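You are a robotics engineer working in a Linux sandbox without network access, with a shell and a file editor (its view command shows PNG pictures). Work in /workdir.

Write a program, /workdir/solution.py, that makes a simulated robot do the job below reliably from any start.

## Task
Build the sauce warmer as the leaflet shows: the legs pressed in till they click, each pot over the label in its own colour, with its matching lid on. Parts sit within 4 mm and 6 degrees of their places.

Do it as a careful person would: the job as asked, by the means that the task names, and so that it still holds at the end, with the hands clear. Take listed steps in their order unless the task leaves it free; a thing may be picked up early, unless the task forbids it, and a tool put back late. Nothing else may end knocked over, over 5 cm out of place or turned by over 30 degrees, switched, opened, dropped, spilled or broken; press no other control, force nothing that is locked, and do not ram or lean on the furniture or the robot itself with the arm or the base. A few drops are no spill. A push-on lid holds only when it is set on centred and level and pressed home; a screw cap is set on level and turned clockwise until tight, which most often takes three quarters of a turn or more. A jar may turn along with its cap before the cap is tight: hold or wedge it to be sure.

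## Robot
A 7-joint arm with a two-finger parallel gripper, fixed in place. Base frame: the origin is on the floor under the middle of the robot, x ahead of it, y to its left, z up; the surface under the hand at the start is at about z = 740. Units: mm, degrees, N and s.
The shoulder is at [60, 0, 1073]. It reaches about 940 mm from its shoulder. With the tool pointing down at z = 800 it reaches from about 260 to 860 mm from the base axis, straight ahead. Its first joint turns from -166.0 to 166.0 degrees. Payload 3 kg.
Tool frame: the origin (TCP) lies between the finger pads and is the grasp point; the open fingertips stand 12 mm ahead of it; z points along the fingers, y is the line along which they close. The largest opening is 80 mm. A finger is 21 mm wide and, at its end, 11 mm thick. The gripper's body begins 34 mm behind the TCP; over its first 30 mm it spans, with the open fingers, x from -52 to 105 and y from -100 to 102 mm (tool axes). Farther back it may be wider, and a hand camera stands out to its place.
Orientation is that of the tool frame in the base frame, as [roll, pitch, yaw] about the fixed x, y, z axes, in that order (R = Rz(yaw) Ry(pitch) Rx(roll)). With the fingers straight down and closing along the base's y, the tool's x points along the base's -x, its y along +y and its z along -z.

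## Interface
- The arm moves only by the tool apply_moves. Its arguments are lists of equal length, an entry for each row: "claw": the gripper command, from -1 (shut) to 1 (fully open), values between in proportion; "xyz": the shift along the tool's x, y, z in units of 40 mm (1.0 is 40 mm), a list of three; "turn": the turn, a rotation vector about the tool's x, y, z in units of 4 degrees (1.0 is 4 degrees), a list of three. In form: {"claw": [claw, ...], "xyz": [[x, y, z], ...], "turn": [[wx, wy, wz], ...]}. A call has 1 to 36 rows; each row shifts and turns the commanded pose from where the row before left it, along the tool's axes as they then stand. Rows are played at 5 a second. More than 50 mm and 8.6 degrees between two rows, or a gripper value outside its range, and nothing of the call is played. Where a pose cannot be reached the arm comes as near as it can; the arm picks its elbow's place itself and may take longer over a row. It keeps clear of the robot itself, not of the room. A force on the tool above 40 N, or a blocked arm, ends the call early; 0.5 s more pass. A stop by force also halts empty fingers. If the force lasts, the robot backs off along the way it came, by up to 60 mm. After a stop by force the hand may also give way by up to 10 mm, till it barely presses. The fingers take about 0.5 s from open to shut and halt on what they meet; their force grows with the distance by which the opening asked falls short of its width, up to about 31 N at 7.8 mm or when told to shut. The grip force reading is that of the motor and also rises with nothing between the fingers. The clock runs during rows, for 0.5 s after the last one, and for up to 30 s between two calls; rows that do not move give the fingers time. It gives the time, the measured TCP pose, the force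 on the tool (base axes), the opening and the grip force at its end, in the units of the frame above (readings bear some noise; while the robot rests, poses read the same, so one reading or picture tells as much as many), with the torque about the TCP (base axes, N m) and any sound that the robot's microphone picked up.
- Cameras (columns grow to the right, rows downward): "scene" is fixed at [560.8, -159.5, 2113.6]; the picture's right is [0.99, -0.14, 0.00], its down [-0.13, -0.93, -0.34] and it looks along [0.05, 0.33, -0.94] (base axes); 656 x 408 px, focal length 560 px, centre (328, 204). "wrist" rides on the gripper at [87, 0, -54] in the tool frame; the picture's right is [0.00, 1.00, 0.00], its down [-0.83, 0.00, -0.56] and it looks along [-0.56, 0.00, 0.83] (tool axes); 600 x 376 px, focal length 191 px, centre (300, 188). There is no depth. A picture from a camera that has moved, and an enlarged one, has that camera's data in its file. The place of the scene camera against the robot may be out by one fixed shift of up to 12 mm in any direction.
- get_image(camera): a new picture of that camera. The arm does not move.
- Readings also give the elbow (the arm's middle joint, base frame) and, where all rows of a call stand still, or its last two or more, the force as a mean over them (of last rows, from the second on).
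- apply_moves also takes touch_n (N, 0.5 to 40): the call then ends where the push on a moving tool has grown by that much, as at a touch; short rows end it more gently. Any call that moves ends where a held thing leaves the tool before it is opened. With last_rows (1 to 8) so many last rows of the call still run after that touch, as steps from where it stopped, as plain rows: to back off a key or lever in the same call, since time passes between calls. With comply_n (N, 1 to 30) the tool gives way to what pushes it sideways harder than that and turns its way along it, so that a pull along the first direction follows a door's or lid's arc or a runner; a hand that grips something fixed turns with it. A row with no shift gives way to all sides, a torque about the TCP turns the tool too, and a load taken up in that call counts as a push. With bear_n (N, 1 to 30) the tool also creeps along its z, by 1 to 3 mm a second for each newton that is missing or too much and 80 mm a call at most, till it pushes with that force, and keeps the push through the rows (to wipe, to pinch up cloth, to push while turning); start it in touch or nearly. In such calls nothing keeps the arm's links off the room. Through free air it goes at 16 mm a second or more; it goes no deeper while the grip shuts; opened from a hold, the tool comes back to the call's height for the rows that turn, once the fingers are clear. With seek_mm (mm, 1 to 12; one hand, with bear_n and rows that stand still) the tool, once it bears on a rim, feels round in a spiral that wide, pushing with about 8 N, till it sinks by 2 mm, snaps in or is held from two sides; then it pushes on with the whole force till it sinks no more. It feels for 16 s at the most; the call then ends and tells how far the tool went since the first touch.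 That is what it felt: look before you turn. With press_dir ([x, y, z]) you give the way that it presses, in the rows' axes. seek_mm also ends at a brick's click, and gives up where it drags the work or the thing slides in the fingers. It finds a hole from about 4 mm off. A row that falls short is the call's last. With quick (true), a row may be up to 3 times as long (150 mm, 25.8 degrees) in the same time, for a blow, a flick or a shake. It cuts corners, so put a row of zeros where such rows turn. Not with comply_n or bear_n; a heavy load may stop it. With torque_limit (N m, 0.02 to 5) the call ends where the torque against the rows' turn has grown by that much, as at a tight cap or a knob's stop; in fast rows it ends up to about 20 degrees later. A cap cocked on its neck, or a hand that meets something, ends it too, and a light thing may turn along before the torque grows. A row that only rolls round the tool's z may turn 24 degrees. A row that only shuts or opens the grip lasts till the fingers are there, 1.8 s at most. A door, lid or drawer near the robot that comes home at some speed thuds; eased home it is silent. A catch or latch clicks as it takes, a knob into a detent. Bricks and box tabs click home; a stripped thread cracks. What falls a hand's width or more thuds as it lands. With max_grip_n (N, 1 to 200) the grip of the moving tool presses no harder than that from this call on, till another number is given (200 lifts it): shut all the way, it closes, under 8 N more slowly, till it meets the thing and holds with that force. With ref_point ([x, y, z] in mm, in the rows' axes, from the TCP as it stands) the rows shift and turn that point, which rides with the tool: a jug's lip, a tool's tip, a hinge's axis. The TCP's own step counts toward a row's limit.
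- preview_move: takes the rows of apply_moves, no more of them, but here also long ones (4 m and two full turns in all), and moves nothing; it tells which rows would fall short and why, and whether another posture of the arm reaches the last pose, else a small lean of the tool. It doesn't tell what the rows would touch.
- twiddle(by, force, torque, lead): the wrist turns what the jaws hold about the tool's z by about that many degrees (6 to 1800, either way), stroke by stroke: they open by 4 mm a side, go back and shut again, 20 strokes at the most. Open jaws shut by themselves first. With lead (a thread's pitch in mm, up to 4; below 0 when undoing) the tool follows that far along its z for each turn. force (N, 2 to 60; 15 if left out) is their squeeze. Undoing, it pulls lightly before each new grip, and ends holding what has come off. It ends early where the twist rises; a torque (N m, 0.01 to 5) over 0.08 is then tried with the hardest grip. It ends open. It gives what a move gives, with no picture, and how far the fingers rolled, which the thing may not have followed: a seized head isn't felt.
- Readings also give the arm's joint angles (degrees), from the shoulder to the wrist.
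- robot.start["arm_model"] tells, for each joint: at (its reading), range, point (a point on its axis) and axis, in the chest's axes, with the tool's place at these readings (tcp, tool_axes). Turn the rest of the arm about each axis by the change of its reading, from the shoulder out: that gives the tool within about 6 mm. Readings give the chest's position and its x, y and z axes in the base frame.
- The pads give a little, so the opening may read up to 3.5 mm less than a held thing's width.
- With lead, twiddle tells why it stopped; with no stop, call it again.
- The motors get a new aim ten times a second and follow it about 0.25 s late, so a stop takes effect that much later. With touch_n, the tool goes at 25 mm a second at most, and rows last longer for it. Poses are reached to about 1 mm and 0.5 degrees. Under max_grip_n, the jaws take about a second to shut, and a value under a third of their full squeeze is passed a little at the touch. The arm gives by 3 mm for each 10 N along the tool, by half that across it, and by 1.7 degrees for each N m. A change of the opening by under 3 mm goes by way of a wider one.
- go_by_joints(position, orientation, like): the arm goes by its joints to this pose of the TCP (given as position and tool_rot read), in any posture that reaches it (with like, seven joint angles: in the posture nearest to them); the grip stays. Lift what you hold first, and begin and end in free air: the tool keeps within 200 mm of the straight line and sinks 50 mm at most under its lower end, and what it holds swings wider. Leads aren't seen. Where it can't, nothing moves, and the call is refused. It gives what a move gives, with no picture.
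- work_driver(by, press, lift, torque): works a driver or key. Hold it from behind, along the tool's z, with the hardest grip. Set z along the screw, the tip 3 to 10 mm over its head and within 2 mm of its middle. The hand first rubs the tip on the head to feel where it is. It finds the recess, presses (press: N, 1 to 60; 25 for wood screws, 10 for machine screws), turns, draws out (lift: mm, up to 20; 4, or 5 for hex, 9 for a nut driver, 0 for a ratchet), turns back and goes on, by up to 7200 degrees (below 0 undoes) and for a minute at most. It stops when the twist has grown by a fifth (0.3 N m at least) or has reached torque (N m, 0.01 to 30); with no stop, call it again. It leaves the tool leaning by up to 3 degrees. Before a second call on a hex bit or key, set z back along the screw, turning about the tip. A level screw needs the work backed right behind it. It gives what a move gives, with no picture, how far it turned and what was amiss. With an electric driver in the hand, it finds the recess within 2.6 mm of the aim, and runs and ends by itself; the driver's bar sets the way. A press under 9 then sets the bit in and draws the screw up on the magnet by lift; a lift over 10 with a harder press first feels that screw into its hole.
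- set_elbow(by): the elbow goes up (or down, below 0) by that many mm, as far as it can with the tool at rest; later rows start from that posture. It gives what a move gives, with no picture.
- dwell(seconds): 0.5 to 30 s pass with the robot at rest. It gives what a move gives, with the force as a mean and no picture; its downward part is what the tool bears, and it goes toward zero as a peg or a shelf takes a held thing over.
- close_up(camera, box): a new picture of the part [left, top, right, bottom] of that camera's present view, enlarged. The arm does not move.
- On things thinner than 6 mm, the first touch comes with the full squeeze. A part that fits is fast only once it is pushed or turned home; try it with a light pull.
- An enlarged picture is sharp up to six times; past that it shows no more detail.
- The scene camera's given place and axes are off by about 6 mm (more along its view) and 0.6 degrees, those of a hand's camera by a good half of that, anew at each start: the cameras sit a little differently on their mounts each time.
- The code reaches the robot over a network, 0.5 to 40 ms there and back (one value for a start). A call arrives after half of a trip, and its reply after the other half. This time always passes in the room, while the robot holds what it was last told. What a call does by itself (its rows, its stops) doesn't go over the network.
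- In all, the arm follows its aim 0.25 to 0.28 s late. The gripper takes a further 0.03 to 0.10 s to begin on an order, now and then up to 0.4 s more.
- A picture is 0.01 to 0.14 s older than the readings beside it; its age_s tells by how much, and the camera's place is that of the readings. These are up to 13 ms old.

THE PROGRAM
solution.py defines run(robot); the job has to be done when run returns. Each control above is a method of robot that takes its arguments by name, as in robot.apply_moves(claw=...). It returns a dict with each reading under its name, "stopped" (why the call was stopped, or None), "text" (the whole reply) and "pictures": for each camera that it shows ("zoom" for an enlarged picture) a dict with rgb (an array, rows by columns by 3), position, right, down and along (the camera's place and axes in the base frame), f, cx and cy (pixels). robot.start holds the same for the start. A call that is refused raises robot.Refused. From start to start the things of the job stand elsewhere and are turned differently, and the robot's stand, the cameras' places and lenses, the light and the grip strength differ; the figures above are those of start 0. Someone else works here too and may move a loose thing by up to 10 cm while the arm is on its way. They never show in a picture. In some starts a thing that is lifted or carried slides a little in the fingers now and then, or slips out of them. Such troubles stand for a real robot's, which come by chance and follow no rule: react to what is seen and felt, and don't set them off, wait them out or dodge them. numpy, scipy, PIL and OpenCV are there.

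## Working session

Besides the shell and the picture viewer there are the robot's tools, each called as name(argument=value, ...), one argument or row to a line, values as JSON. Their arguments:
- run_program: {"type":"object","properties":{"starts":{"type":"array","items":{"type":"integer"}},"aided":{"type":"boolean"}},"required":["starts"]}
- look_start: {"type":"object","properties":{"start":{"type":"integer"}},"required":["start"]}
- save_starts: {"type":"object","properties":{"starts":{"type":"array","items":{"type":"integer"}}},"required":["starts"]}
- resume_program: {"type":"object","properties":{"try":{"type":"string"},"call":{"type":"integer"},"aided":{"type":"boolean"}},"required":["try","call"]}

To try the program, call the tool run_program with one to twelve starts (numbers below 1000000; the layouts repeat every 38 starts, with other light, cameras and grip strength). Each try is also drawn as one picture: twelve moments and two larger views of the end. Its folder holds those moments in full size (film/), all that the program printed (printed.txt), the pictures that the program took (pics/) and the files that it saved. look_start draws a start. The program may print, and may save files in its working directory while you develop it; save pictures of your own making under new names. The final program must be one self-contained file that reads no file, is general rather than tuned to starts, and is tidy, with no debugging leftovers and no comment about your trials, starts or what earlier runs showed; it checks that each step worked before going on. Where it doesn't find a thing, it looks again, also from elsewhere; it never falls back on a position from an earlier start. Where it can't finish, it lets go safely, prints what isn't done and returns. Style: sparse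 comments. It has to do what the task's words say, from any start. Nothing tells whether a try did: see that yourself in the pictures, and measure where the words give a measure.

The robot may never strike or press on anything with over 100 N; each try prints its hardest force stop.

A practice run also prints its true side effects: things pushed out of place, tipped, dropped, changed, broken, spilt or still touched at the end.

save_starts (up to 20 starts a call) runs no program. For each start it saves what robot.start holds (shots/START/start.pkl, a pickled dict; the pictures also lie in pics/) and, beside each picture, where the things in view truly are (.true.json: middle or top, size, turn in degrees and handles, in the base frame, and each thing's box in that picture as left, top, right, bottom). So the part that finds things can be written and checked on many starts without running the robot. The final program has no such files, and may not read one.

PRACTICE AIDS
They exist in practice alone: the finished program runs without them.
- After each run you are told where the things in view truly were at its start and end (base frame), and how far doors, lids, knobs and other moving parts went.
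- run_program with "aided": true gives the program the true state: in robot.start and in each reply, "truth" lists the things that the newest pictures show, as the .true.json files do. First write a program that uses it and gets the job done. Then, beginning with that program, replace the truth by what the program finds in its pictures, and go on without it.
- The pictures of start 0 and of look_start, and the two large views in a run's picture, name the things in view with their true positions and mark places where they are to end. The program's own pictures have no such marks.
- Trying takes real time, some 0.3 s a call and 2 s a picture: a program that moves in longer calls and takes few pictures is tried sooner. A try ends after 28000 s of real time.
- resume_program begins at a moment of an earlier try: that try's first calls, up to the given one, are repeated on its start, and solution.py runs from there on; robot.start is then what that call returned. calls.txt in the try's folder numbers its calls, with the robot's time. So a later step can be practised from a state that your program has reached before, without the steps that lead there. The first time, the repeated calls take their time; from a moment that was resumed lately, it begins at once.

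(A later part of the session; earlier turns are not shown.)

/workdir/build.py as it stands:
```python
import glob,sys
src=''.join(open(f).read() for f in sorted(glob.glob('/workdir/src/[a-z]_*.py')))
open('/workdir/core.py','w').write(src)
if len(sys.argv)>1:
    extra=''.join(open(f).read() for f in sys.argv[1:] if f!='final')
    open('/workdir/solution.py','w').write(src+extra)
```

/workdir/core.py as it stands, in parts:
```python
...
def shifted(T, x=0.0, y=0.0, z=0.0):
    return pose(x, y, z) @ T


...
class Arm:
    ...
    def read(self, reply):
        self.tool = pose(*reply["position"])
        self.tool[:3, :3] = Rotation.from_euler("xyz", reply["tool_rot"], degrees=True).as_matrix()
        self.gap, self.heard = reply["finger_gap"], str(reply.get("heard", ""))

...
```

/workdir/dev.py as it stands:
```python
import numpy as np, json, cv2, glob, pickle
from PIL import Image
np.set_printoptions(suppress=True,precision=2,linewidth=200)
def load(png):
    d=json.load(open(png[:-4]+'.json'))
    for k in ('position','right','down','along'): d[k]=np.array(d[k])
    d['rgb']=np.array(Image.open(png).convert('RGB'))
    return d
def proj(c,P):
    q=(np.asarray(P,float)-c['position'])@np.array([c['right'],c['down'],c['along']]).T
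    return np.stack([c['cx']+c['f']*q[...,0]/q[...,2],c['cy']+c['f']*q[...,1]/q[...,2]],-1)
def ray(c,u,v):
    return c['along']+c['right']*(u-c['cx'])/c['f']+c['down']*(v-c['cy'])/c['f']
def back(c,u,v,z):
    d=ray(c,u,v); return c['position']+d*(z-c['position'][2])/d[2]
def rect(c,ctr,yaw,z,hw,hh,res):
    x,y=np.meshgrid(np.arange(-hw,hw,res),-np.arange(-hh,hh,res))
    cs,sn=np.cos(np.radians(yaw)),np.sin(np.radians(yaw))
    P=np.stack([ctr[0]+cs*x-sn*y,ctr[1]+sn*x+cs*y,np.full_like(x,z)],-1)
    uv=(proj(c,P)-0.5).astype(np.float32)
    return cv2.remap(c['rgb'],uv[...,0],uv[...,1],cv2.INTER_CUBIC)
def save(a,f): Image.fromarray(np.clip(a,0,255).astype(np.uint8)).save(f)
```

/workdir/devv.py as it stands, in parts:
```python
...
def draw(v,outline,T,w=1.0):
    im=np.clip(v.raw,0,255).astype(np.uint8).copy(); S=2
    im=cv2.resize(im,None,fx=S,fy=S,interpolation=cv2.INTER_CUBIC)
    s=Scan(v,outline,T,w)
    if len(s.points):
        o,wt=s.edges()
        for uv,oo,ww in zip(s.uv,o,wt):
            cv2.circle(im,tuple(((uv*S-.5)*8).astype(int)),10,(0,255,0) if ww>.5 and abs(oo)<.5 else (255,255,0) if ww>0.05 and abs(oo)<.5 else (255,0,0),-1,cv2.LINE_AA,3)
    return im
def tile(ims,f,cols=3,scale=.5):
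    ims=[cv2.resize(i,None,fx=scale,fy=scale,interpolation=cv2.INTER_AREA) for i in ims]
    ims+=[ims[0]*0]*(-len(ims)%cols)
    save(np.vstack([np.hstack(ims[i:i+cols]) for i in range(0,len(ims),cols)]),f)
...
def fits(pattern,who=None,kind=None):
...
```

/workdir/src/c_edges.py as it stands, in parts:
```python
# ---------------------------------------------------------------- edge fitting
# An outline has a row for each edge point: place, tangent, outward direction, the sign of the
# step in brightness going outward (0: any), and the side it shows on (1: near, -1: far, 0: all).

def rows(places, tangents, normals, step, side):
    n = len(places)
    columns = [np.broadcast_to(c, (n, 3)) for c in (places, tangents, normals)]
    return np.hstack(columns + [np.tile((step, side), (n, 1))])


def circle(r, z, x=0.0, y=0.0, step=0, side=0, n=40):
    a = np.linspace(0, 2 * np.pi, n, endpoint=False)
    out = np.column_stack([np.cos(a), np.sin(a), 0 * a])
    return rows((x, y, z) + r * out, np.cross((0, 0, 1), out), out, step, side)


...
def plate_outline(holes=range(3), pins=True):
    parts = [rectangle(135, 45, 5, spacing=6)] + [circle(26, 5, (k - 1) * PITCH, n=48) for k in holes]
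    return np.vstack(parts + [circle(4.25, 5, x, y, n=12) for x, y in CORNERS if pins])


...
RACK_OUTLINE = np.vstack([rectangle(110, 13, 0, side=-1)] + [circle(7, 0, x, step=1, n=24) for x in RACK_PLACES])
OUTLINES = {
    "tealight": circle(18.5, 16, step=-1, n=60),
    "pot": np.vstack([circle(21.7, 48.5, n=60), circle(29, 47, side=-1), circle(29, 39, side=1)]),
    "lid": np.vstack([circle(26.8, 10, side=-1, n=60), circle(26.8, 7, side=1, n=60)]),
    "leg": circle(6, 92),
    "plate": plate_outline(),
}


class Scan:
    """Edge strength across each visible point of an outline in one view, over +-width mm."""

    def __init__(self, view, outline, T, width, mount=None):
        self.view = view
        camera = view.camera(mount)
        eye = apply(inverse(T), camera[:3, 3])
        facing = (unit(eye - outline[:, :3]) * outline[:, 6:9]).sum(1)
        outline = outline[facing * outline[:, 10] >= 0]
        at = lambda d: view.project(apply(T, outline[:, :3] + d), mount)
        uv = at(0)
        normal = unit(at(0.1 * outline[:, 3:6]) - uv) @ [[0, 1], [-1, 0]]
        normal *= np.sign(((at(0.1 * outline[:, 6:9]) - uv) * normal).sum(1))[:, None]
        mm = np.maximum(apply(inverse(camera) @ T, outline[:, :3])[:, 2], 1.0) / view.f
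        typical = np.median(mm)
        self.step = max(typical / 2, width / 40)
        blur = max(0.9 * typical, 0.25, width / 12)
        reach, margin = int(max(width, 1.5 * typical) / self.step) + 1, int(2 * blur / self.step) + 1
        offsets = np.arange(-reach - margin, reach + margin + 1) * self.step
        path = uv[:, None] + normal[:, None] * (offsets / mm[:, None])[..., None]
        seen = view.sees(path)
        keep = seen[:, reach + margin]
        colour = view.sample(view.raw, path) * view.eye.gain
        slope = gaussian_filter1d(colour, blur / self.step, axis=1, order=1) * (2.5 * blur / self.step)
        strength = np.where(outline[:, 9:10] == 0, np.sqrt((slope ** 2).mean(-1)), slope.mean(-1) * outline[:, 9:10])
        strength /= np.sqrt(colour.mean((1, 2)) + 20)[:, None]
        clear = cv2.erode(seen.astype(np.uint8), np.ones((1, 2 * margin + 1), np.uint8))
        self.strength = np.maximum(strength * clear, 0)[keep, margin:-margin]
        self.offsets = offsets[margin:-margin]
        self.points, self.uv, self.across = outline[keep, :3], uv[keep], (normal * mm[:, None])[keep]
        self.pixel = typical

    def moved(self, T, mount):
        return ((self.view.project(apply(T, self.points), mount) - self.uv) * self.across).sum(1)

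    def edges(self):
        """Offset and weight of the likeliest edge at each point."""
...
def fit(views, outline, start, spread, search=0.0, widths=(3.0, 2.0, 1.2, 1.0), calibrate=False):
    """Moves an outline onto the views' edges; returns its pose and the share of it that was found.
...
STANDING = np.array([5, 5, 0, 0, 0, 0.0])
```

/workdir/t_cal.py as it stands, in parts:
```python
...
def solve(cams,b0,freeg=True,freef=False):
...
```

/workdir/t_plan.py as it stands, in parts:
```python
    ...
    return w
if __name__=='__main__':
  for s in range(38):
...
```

```bash
cd /workdir; python3 - <<'E'
from devv import *
F=list(fits('runs/016_start48','run'))
print([(f['name'],round(f['out'][1],2)) for f in F])
tile([draw(f['V'][0],f['outline'],f['out'][0]) for f in F if f['name'] in('tealight','red pot','red lid','leg')][:24],'tmp/m.png',6,.27)
E
```

```text
[('tealight', 0.98), ('tealight', 0.72), ('red pot', 0.39), ('red pot', 0.5), ('red pot', 0.4), ('red pot', 0.43), ('red pot', 0.52), ('red pot', 0.36)]
```

View /workdir/tmp/m.png

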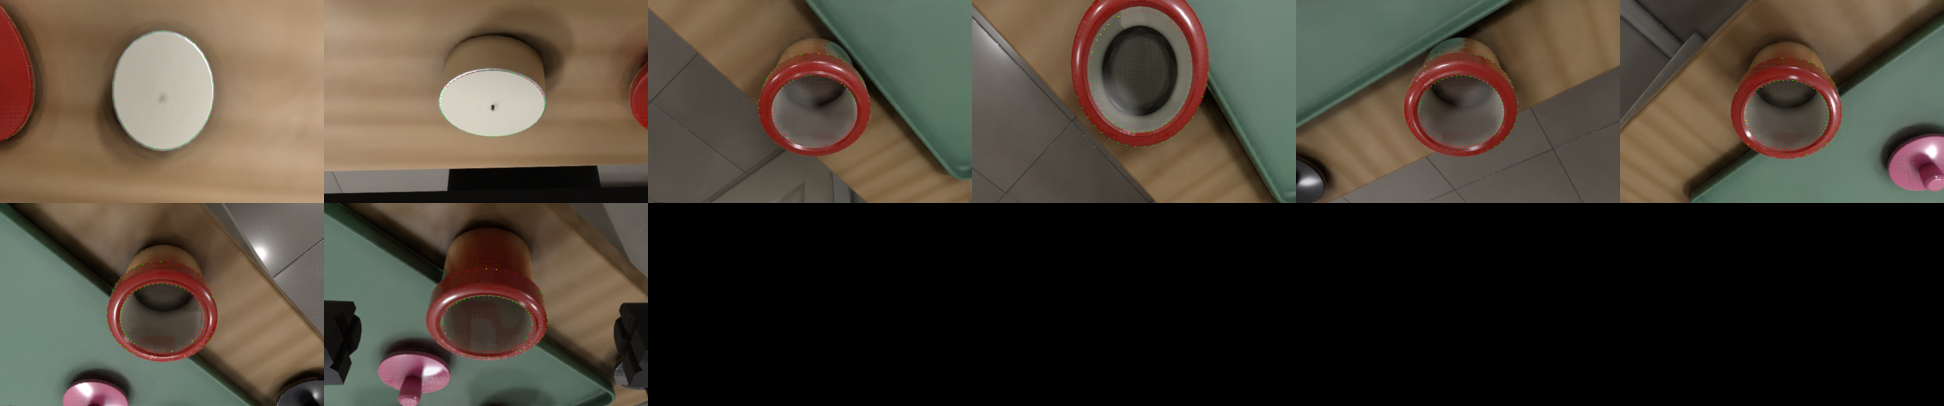

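```bash
cd /workdir; python3 - <<'E'
s=open('src/c_edges.py').read()
s=s.replace('''# An outline has a row for each edge point: place, tangent, outward direction, the sign of the
# step in brightness going outward (0: any), and the side it shows on (1: near, -1: far, 0: all).

def rows(places, tangents, normals, step, side):
    n = len(places)
    columns = [np.broadcast_to(c, (n, 3)) for c in (places, tangents, normals)]
    return np.hstack(columns + [np.tile((step, side), (n, 1))])


def circle(r, z, x=0.0, y=0.0, step=0, side=0, n=40):''','''# An outline has a row for each edge point: place, tangent, outward direction, the sign of the step in
# brightness going outward (0: any), the side it shows on (1: near, -1: far, 0: all), and its rounding.

def rows(places, tangents, normals, step, side, rounding=0.0):
    n = len(places)
    columns = [np.broadcast_to(c, (n, 3)) for c in (places, tangents, normals)]
    return np.hstack(columns + [np.tile((step, side, rounding), (n, 1))])


def circle(r, z, x=0.0, y=0.0, step=0, side=0, rounding=0.0, n=40):''')
s=s.replace("np.cross((0, 0, 1), out), out, step, side)","np.cross((0, 0, 1), out), out, step, side, rounding)")
s=s.replace("(offsets / mm[:, None])[..., None]","((offsets + outline[:, 11:]) / mm[:, None])[..., None]")
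open('src/c_edges.py','w').write(s)
s=open('devv.py').read()
s=s.replace("for uv,oo,ww in zip(s.uv,o,wt):","rd=np.array([outline[np.flatnonzero((outline[:,:3]==p).all(1))][:,11].max() for p in s.points])\n        for uv,oo,ww in zip(s.uv+s.across*(rd/(s.across**2).sum(1))[:,None],o,wt):")
open('devv.py','w').write(s)
E
python3 build.py; cat > t_geom.py <<'E'
from devv import *
import itertools
def bundle(groups,fam,free,widths=(2.5,2,1.5,1,1,.8,.8)):
    # groups: list of (views,T); fam: list of [r,z,rho,step,side]
    fam=np.array(fam,float); Ts=[g[1].copy() for g in groups]
    for w in widths:
        A=[];b=[];W=[];K=[]
        for gi,(V,_) in enumerate(groups):
            for v in V:
                for k,(r,z,rho,step,side) in enumerate(fam):
                    s=Scan(v,circle(r,z,step=step,side=side,rounding=rho,n=60),Ts[gi],w)
                    if len(s.points)<3: continue
                    o,wt=s.edges(); J=np.zeros((len(o),3*len(fam)+2*len(groups)))
                    J[:,3*k]=s.moved(Ts[gi]@np.diag([1+.1/r,1+.1/r,1,1]),None)/.1
                    J[:,3*k+1]=s.moved(shifted(Ts[gi],z=.1),None)/.1; J[:,3*k+2]=1
                    J[:,3*len(fam)+2*gi]=s.moved(shifted(Ts[gi],x=.1),None)/.1;J[:,3*len(fam)+2*gi+1]=s.moved(shifted(Ts[gi],y=.1),None)/.1
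                    A.append(J);b.append(o);W.append(wt);K+=[k]*len(o)
        A,b,W,K=np.vstack(A),np.concatenate(b),np.concatenate(W),np.array(K)
        pr=np.r_[np.where(np.ravel(free),0.3,1e7),np.full(2*len(groups),.01)]; d=np.zeros(A.shape[1])
        for _ in range(8):
            ww=W/(1+((b-A@d)/max(w/4,.2))**2); d=np.linalg.solve(A.T*ww@A+np.diag(pr),A.T@(ww*b))
        fam[:,:3]+=d[:3*len(fam)].reshape(-1,3)
        for gi in range(len(groups)): Ts[gi]=shifted(Ts[gi],*d[3*len(fam)+2*gi:][:2])
    r=b-A@d
    for k,f in enumerate(fam): print('  ',f,'mad %.2f in %.2f'%(np.median(abs(r[K==k])),np.mean(W[K==k]*(abs(r[K==k])<.35))))
    print('  ',[T[:2,3] for T in Ts])
    return fam,Ts
F=list(fits('runs/016_*','run'))
def groups(kind):
    G=[]
    for key,g in itertools.groupby([f for f in F if f['kind']==kind],lambda f:(f['run'],tuple(f['start'][:3,3]))):
        g=list(g); T=g[0]['start'].copy(); T[:2,3]=np.median([f['out'][0][:2,3] for f in g],0); G.append(([f['V'][0] for f in g],T))
    return G
if __name__=='__main__':
  ims=[]
  for kind,fam,free in (
    ('tealight',[[18.5,16,0,0,-1],[18,16,0,0,1],[18.5,0,0,0,1]],[[1,1,0],[1,1,0],[1,0,0]]),
    ('pot',[[25.5,46.5,3.5,0,-1],[25.5,46.5,-3.5,0,1],[21.7,46,0,0,-1],[29,38,0,0,1],[24,1,0,0,1]],[[1,1,1],[1,1,1],[1,1,0],[1,1,0],[1,1,0]]),
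    ('lid',[[26.8,10,0,0,-1],[26.8,7,0,0,1],[8,29,0,0,-1],[8,29,0,0,1]],[[1,1,1],[1,1,1],[1,1,0],[1,1,0]]),
    ('leg',[[6,92,0,0,-1],[6,92,0,0,1]],[[1,1,0],[1,1,0]])):
    G=groups(kind); print(kind,[len(g[0]) for g in G])
    fam,Ts=bundle(G,fam,free)
    O=np.vstack([circle(r,z,step=st,side=sd,rounding=rho,n=50) for r,z,rho,st,sd in fam])
    ims+=[draw(G[g][0][i],O,Ts[g]) for g,i in ((0,0),(0,-1),(1,1))]
  tile(ims,'tmp/m.png',3,.52)
E
python3 t_geom.py
```

```text
tealight [6, 2]
numpy/_core/fromnumeric.py:3860: RuntimeWarning: Mean of empty slice.
  return _methods._mean(a, axis=axis, dtype=dtype,
numpy/_core/_methods.py:144: RuntimeWarning: invalid value encountered in scalar divide
  ret = ret.dtype.type(ret / rcount)
Traceback (most recent call last):
  File "/workdir/t_geom.py", line 42, in <module>
    fam,Ts=bundle(G,fam,free)
           ~~~~~~^^^^^^^^^^^^
  File "/workdir/t_geom.py", line 11, in bundle
    s=Scan(v,circle(r,z,step=step,side=side,rounding=rho,n=60),Ts[gi],w)
  File "/workdir/core.py", line 356, in __init__
    reach, margin = int(max(width, 1.5 * typical) / self.step) + 1, int(2 * blur / self.step) + 1
                    ~~~^^^^^^^^^^^^^^^^^^^^^^^^^^^^^^^^^^^^^^^
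ValueError: cannot convert float NaN to integer
```

View /workdir/tmp/m.png

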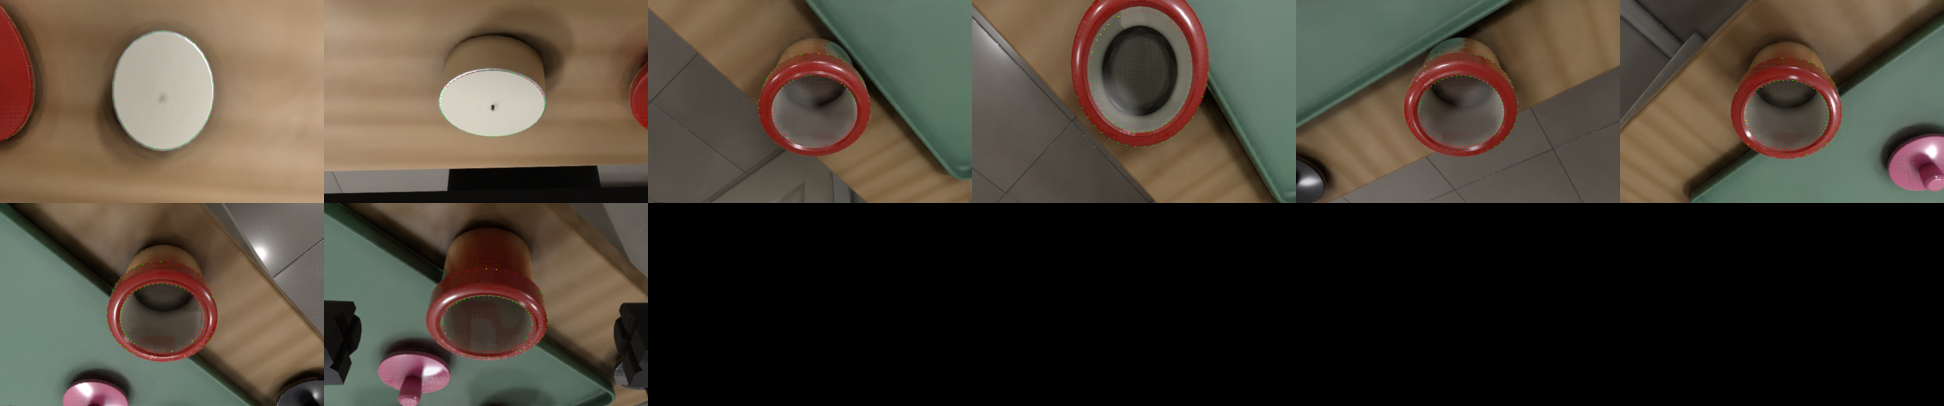

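```bash
cd /workdir; python3 - <<'E'
s=open('src/c_edges.py').read()
s=s.replace('''        outline = outline[facing * outline[:, 10] >= 0]
''','')
s=s.replace("keep = seen[:, reach + margin]","keep = seen[:, reach + margin] & (facing * outline[:, 10] >= 0)")
open('src/c_edges.py','w').write(s)
E
python3 build.py; python3 t_geom.py
```

```text
tealight [6, 2]
   [18.54 16.2  -0.    0.   -1.  ] mad 0.12 in 0.89
   [18.74 15.66  0.    0.    1.  ] mad 0.12 in 0.87
   [18.53  0.   -0.    0.    1.  ] mad 0.24 in 0.54
   [array([584.99,  17.59]), array([369.58,  12.43])]
pot [6, 6, 6]
   [28.44 48.85  0.5   0.   -1.  ] mad 0.13 in 0.88
   [23.1  49.82 -1.1   0.    1.  ] mad 0.10 in 0.87
   [22.07 50.06 -0.    0.   -1.  ] mad 0.09 in 0.88
   [28.99 39.07 -0.    0.    1.  ] mad 0.11 in 0.85
   [24.84  4.6   0.    0.    1.  ] mad 0.13 in 0.87
   [array([754.14,  91.44]), array([730.93, 194.53]), array([ 522.26, -401.62])]
lid [6, 6]
   [27.6  10.15 -0.7   0.   -1.  ] mad 0.12 in 0.87
   [27.34 10.35 -0.46  0.    1.  ] mad 0.21 in 0.75
   [ 7.94 28.06  0.    0.   -1.  ] mad 0.17 in 0.79
   [ 7.97 28.81  0.    0.    1.  ] mad 0.13 in 0.87
   [array([603.63, 105.3 ]), array([496.24, 147.76])]
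leg [6, 6]
   [ 4.62 95.39  0.    0.   -1.  ] mad 0.26 in 0.57
   [ 5.57 91.41 -0.    0.    1.  ] mad 0.13 in 0.86
   [array([142.97, 519.8 ]), array([222.44, 609.92])]
```

View /workdir/tmp/m.png

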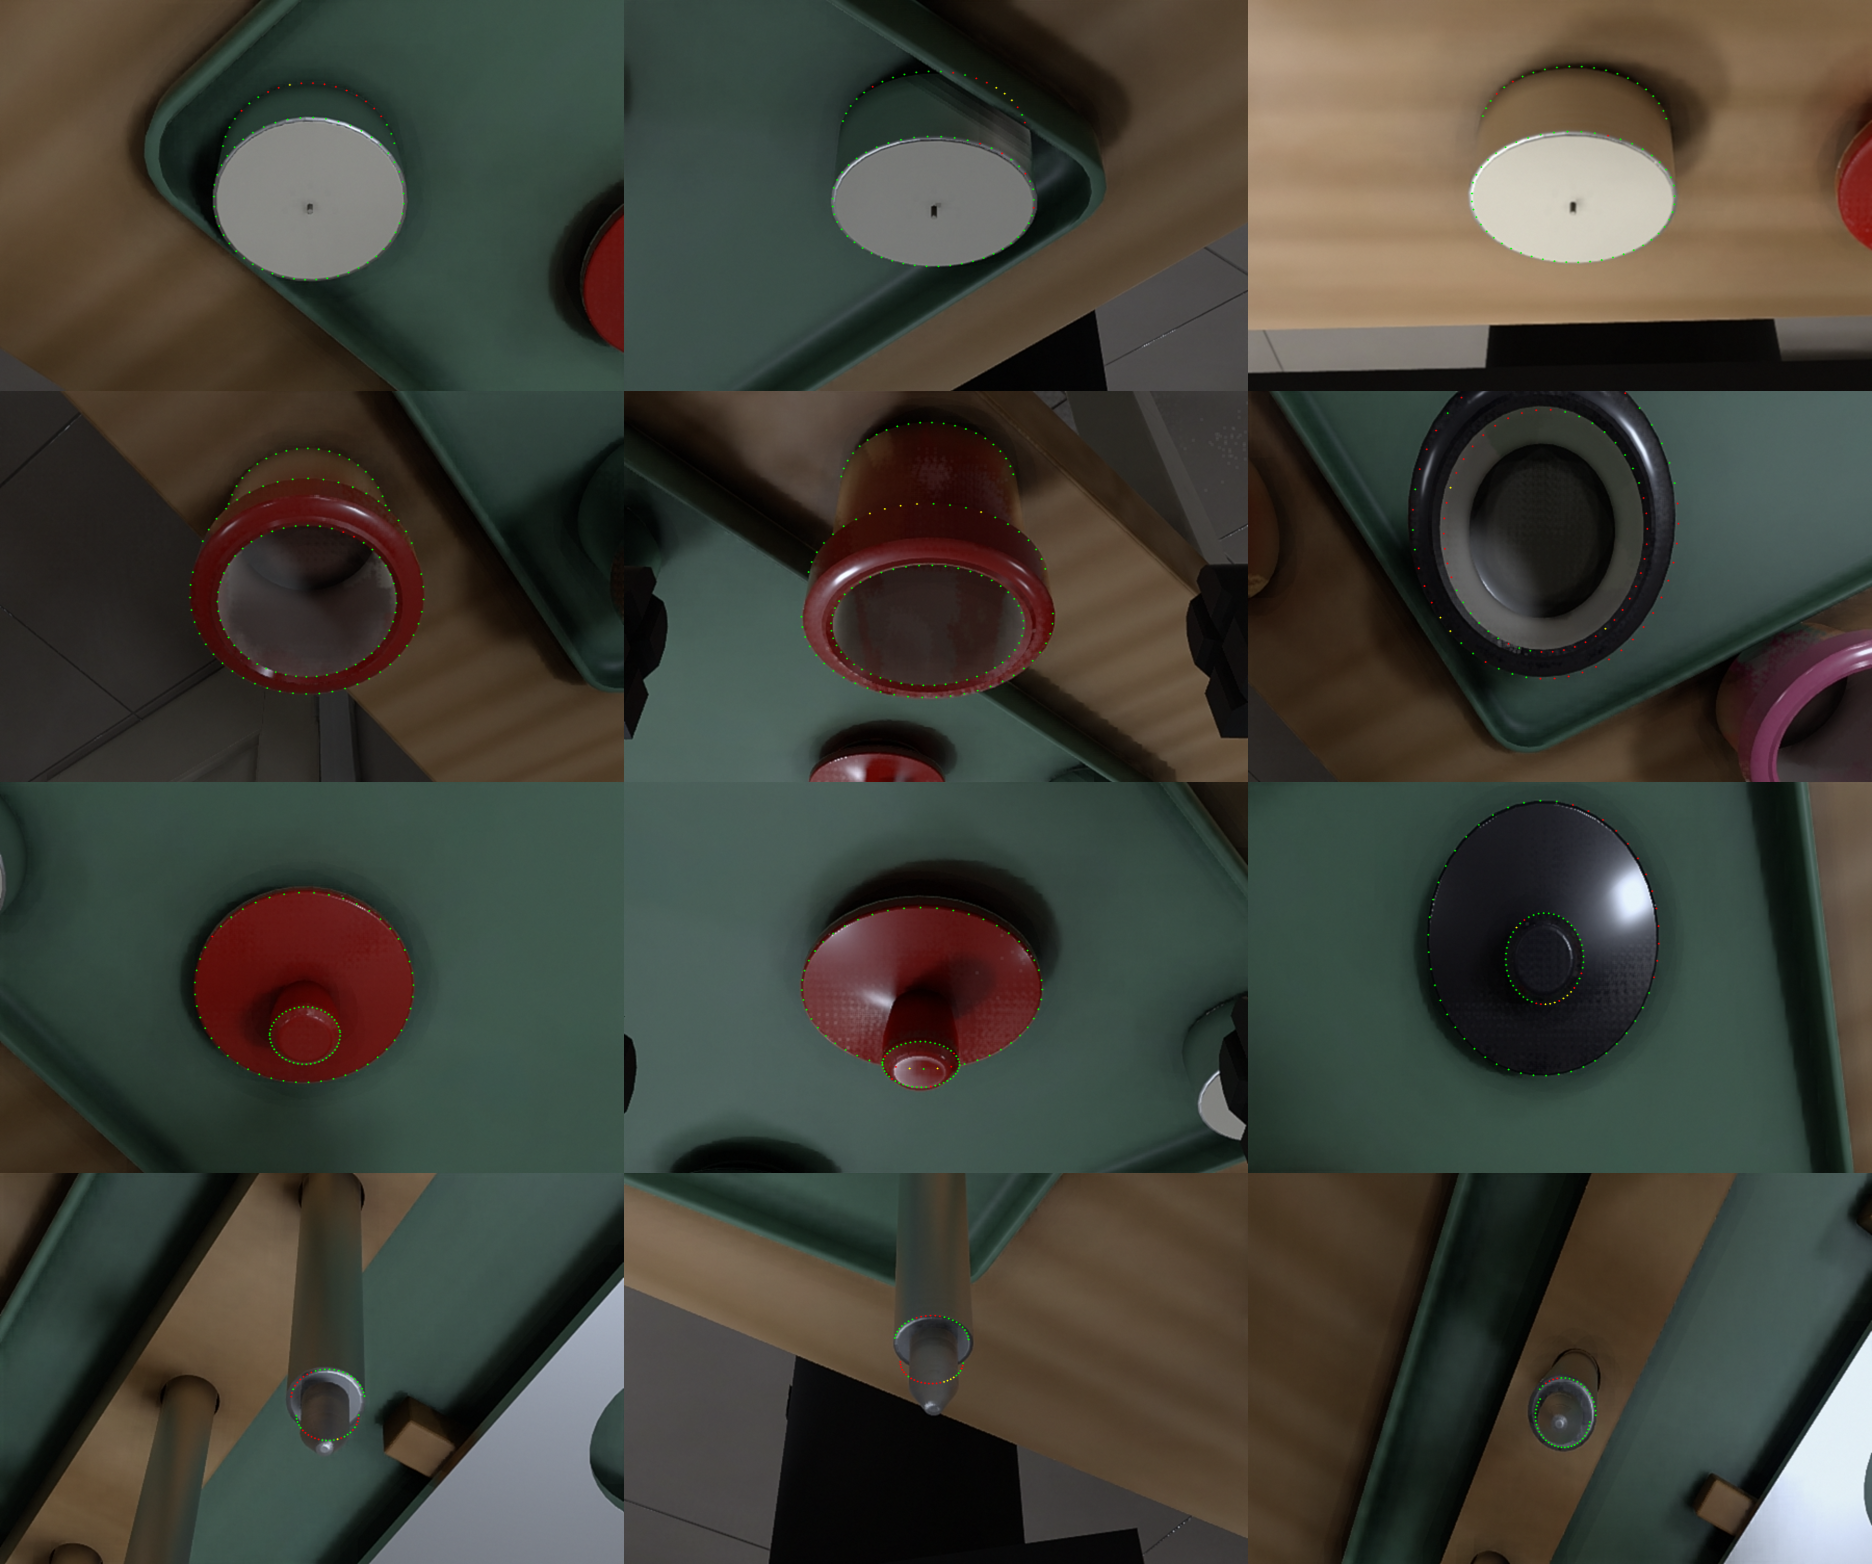

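```bash
cd /workdir; python3 - <<'E'
s=open('src/c_edges.py').read()
a=s.index('OUTLINES = {'); b=s.index('class Scan')
s=s[:a]+'''OUTLINES = {
    "tealight": circle(18.55, 16, n=60),
    "pot": np.vstack([circle(22, 50, n=60), circle(28.4, 48.9, side=-1, rounding=0.5), circle(29, 39, side=1),
                      circle(24.9, 4.6, side=1)]),
    "lid": np.vstack([circle(26.9, 10.2, n=60), circle(8, 28.4, n=24)]),
    "leg": circle(5.8, 91.6, side=1),
    "plate": plate_outline(),
}


'''+s[b:]
open('src/c_edges.py','w').write(s)
E
python3 build.py; python3 - <<'E'
from t_geom import *
for kind in ('tealight','pot','lid','leg'):
    for V,T in groups(kind):
        T,q=fit(V,OUTLINES[kind],T,STANDING,3)
        o=[]
        for v in V:
            Q,q1=fit([v],OUTLINES[kind],T,STANDING,5); o.append(f"{(v.tool[:3,:3].T@(Q-T)[:3,3])[:2]} {q1:.2f}")
        print(kind,T[:2,3],f'{q:.2f}',' '.join(o))
F=list(fits('runs/014_*','check_hold','leg'))
tile([cv2.resize(f['V'][0].raw,None,fx=2,fy=2) for f in F[1::2]][:12],'tmp/m.png',4,.4)
print([f['V'][0].f for f in F])
E
```

```text
tealight [584.82  17.63] 0.90 [0.17 0.16] 0.97 [ 0.17 -0.25] 0.95 [-0.19 -0.05] 0.93 [-0.04 -0.3 ] 0.93 [ 0.16 -0.22] 0.87 [-0.11 -0.08] 0.88
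tealight [369.59  12.36] 0.81 [ 0.02 -0.12] 0.93 [-0.29 -0.29] 0.73
pot [754.12  91.43] 0.96 [-0.07  0.02] 0.98 [ 0.13 -0.07] 1.00 [-0.09  0.18] 0.95 [-0.24 -0.12] 0.94 [-0.14 -0.11] 0.97 [-0.03  0.33] 0.96
pot [730.91 194.51] 0.80 [-0.03  0.06] 0.86 [ 0.52 -0.81] 0.99 [ 0.01 -0.02] 0.84 [-0.07 -0.19] 0.90 [-0.05  0.06] 0.89 [-0.16 -0.07] 0.88
pot [ 522.24 -401.61] 0.92 [ 0.07 -0.06] 0.96 [ 0.32 -0.35] 1.00 [0.1 0.1] 0.99 [ 0.08 -0.18] 0.97 [-0.01 -0.03] 0.97 [-0.06 -0.2 ] 0.93
lid [603.56 105.26] 0.87 [ 0.02 -0.02] 0.97 [ 0.15 -0.34] 0.84 [0.43 0.  ] 0.96 [ 0.08 -0.2 ] 0.89 [ 0.16 -0.11] 0.87 [-0.1  -0.15] 0.89
lid [496.18 147.72] 0.81 [ 0.01 -0.05] 0.91 [ 0.   -0.09] 0.74 [-0.01  0.15] 0.89 [-0.38  0.05] 0.92 [-0.21 -0.2 ] 0.76 [-0.17 -0.19] 0.78
leg [143.03 519.84] 0.76 [-0.01 -0.4 ] 0.89 [-0.55  0.04] 0.81 [-0.06 -0.23] 0.95 [-0.24  0.08] 0.90 [-0.14 -0.29] 1.00 [-0.56  0.01] 0.89
leg [222.48 609.82] 0.91 [-0.94 -0.04] 0.75 [-0.77  0.23] 0.69 [ 0.01 -0.18] 0.90 [-0.52 -0.11] 0.89 [ 0.   -0.05] 1.00 [-0.45  0.13] 0.75
[450.1, 446.6, 449.5, 446.6, 449.5, 446.7, 446.6, 444.0, 453.6, 446.6, 458.1, 451.8, 453.6, 443.1, 449.5, 441.2, 435.9, 434.7, 449.5, 444.0, 455.2, 451.8, 452.3, 446.7, 448.3, 444.0]
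```

View /workdir/tmp/m.png

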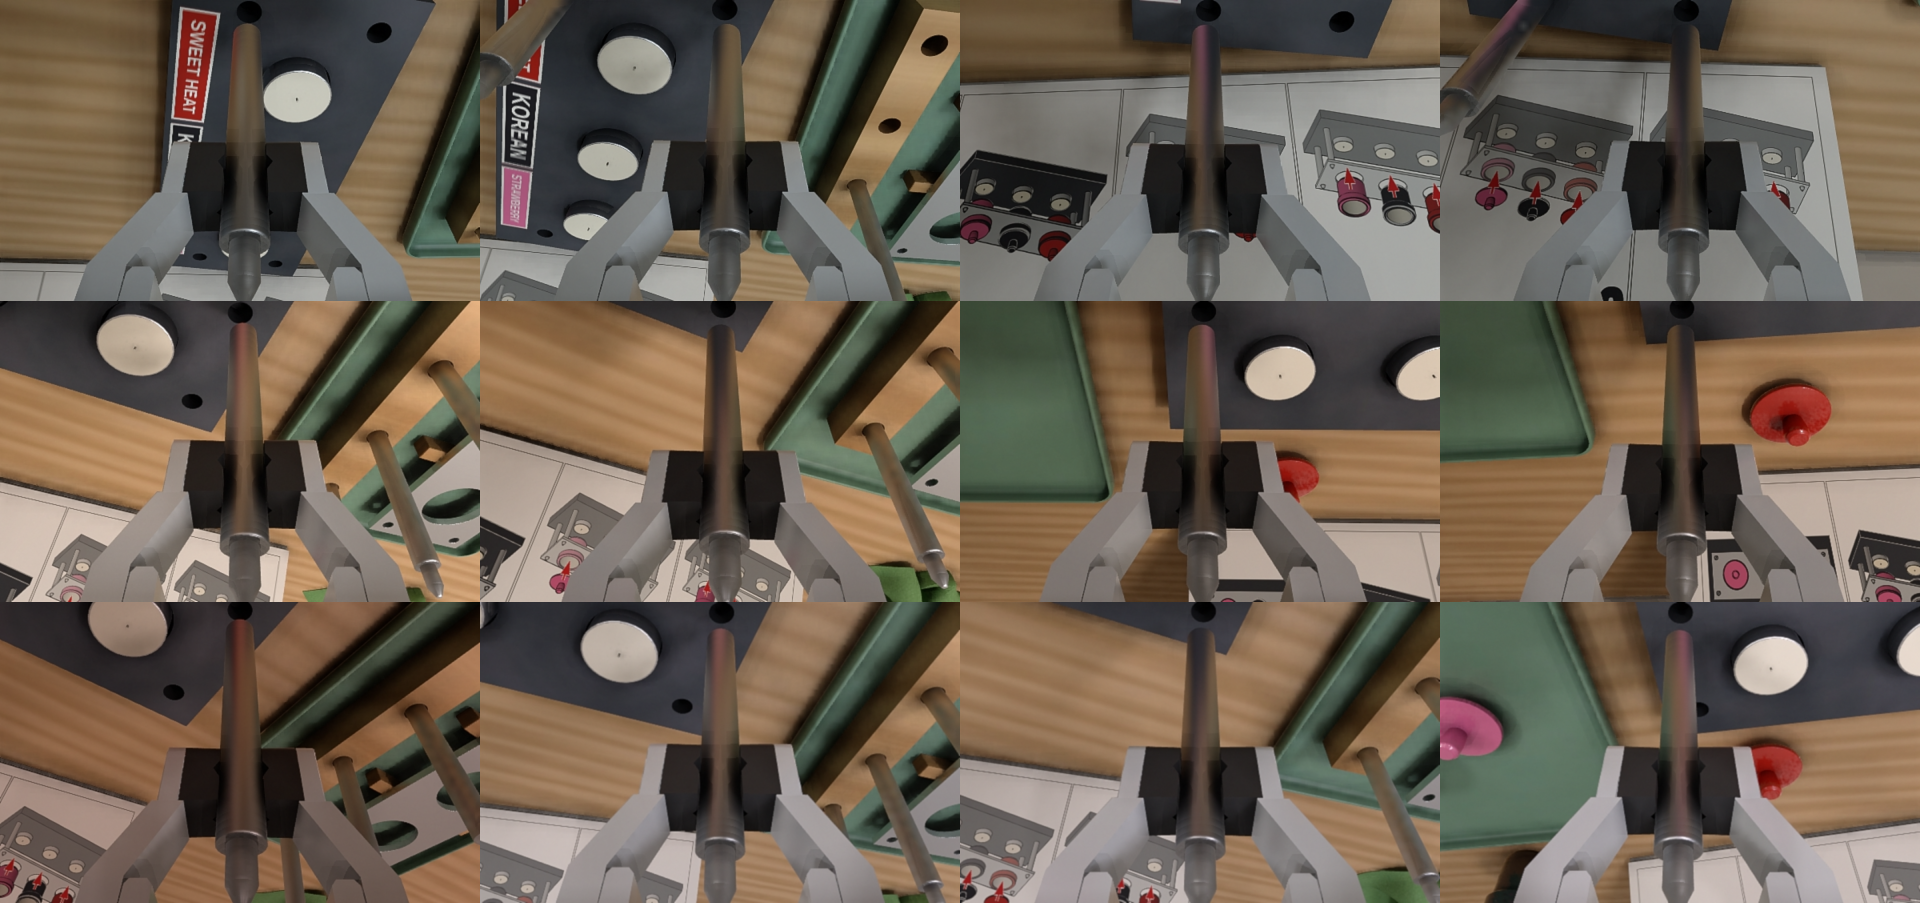

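```bash
cd /workdir && ls && cat build.py devlog.py && wc -l src/*
```

```text
build.py
core.py
dev.py
devlog.py
devv.py
drawlay.py
lay.py
lib0.py
mont.py
pics
probe.py
runs
shots
solution.py
src
start0
t_bp.py
t_cal.py
t_cal2.py
t_cal3.py
t_col.py
t_det.py
t_det2.py
t_geo.py
t_geom.py
t_hand.py
t_plan.py
tmp
import glob,sys
src=''.join(open(f).read() for f in sorted(glob.glob('/workdir/src/[a-z]_*.py')))
open('/workdir/core.py','w').write(src)
if len(sys.argv)>1:
    extra=''.join(open(f).read() for f in sys.argv[1:] if f!='final')
    open('/workdir/solution.py','w').write(src+extra)


# ---- development logging only
np.set_printoptions(suppress=True, precision=2, linewidth=200)
import pickle as _pk, time as _time
_LOG = open('log.txt', 'w'); _STATE = {'n': 0, 't': 0}; _CALLS = []
def log(*a):
    print(f"[{_STATE['n']} {_STATE['t']:.0f}s]", *[f'{x:.2f}' if isinstance(x, float) else x for x in a], file=_LOG, flush=True)
class _Spy:
    def __init__(s, r):
        s.r = r; s.start = r.start; s.Refused = r.Refused; s.known = []; s.note(r.start)
    def note(s, rep):
        p = rep.get('position')
        if p is not None: s.p = np.array(p); s.gap = rep['finger_gap']; _STATE['t'] = rep['t']
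        T = rep.get('truth') or []
        for t in T:
            same = [k for k in s.known if k['name'] == t['name']]
            d = lambda k: np.linalg.norm(np.subtract(k['centre'], t['centre']))
            if same and min(map(d, same)) < 2.5 and min(same, key=d)['tilt'] == t['tilt']: continue
            far = np.linalg.norm(np.array(t['centre']) - s.p) > 70
            if same and far and (len(same) >= {'tealight': 3, 'warmer leg': 4}.get(t['name'], 1)): log('   TRUTH', t['name'], t['centre'], 'yaw', t['yaw'], 'tilt', t['tilt'], 'was', min(same, key=d)['centre'], 'tcp', s.p)
            if far: s.known.append(t)
    def __getattr__(s, name):
        def call(**kw):
            rep = getattr(s.r, name)(**kw); _STATE['n'] += 1
            s.note(rep)
            if rep.get('stopped') and 'changed by as much' not in rep['stopped']: log('   STOP', rep['stopped'])
            if rep.get('heard'): log('   HEARD', rep['heard'])
            _CALLS.append((_STATE['n'], name, kw, {k: v for k, v in rep.items() if k not in ('pictures', 'text')}))
            return rep
        return call
_run = run
def run(robot):
    try:
        _run(_Spy(robot))
    finally:
        _pk.dump(_CALLS, open('calls.pkl', 'wb')); log('end')
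_FITS = []; _fit = fit; _look = Arm.look; _NPIC = [0]
def _look2(self, *a, **k):
    v = _look(self, *a, **k); v.index = _NPIC[0]; v.gap = self.gap; _NPIC[0] += 1; return v
Arm.look = _look2
def fit(views, outline, start, *a, **k):
    import sys
    r = _fit(views, outline, start, *a, **k); fr = sys._getframe(1); part = fr.f_locals.get('part')
    _FITS.append(dict(who=fr.f_code.co_name, name=getattr(part, 'name', ''), kind=getattr(part, 'kind', ''), seat=getattr(part, 'seat', None), views=[(v.index, v.tool, v.gap) for v in views], outline=outline, start=start, args=a, kw=k, out=r,
                      mount=views[0].eye.mount.copy(), gain=views[0].eye.gain.copy(), n=_STATE['n']))
    return r
_run2 = run
def run(robot):
    try:
        _run2(robot)
    finally:
        _pk.dump(_FITS, open('fits.pkl', 'wb'))
   86 src/a_geometry.py
  200 src/b_views.py
  149 src/c_edges.py
  262 src/d_planner.py
   79 src/e_arm.py
  220 src/f_job.py
  996 total
```

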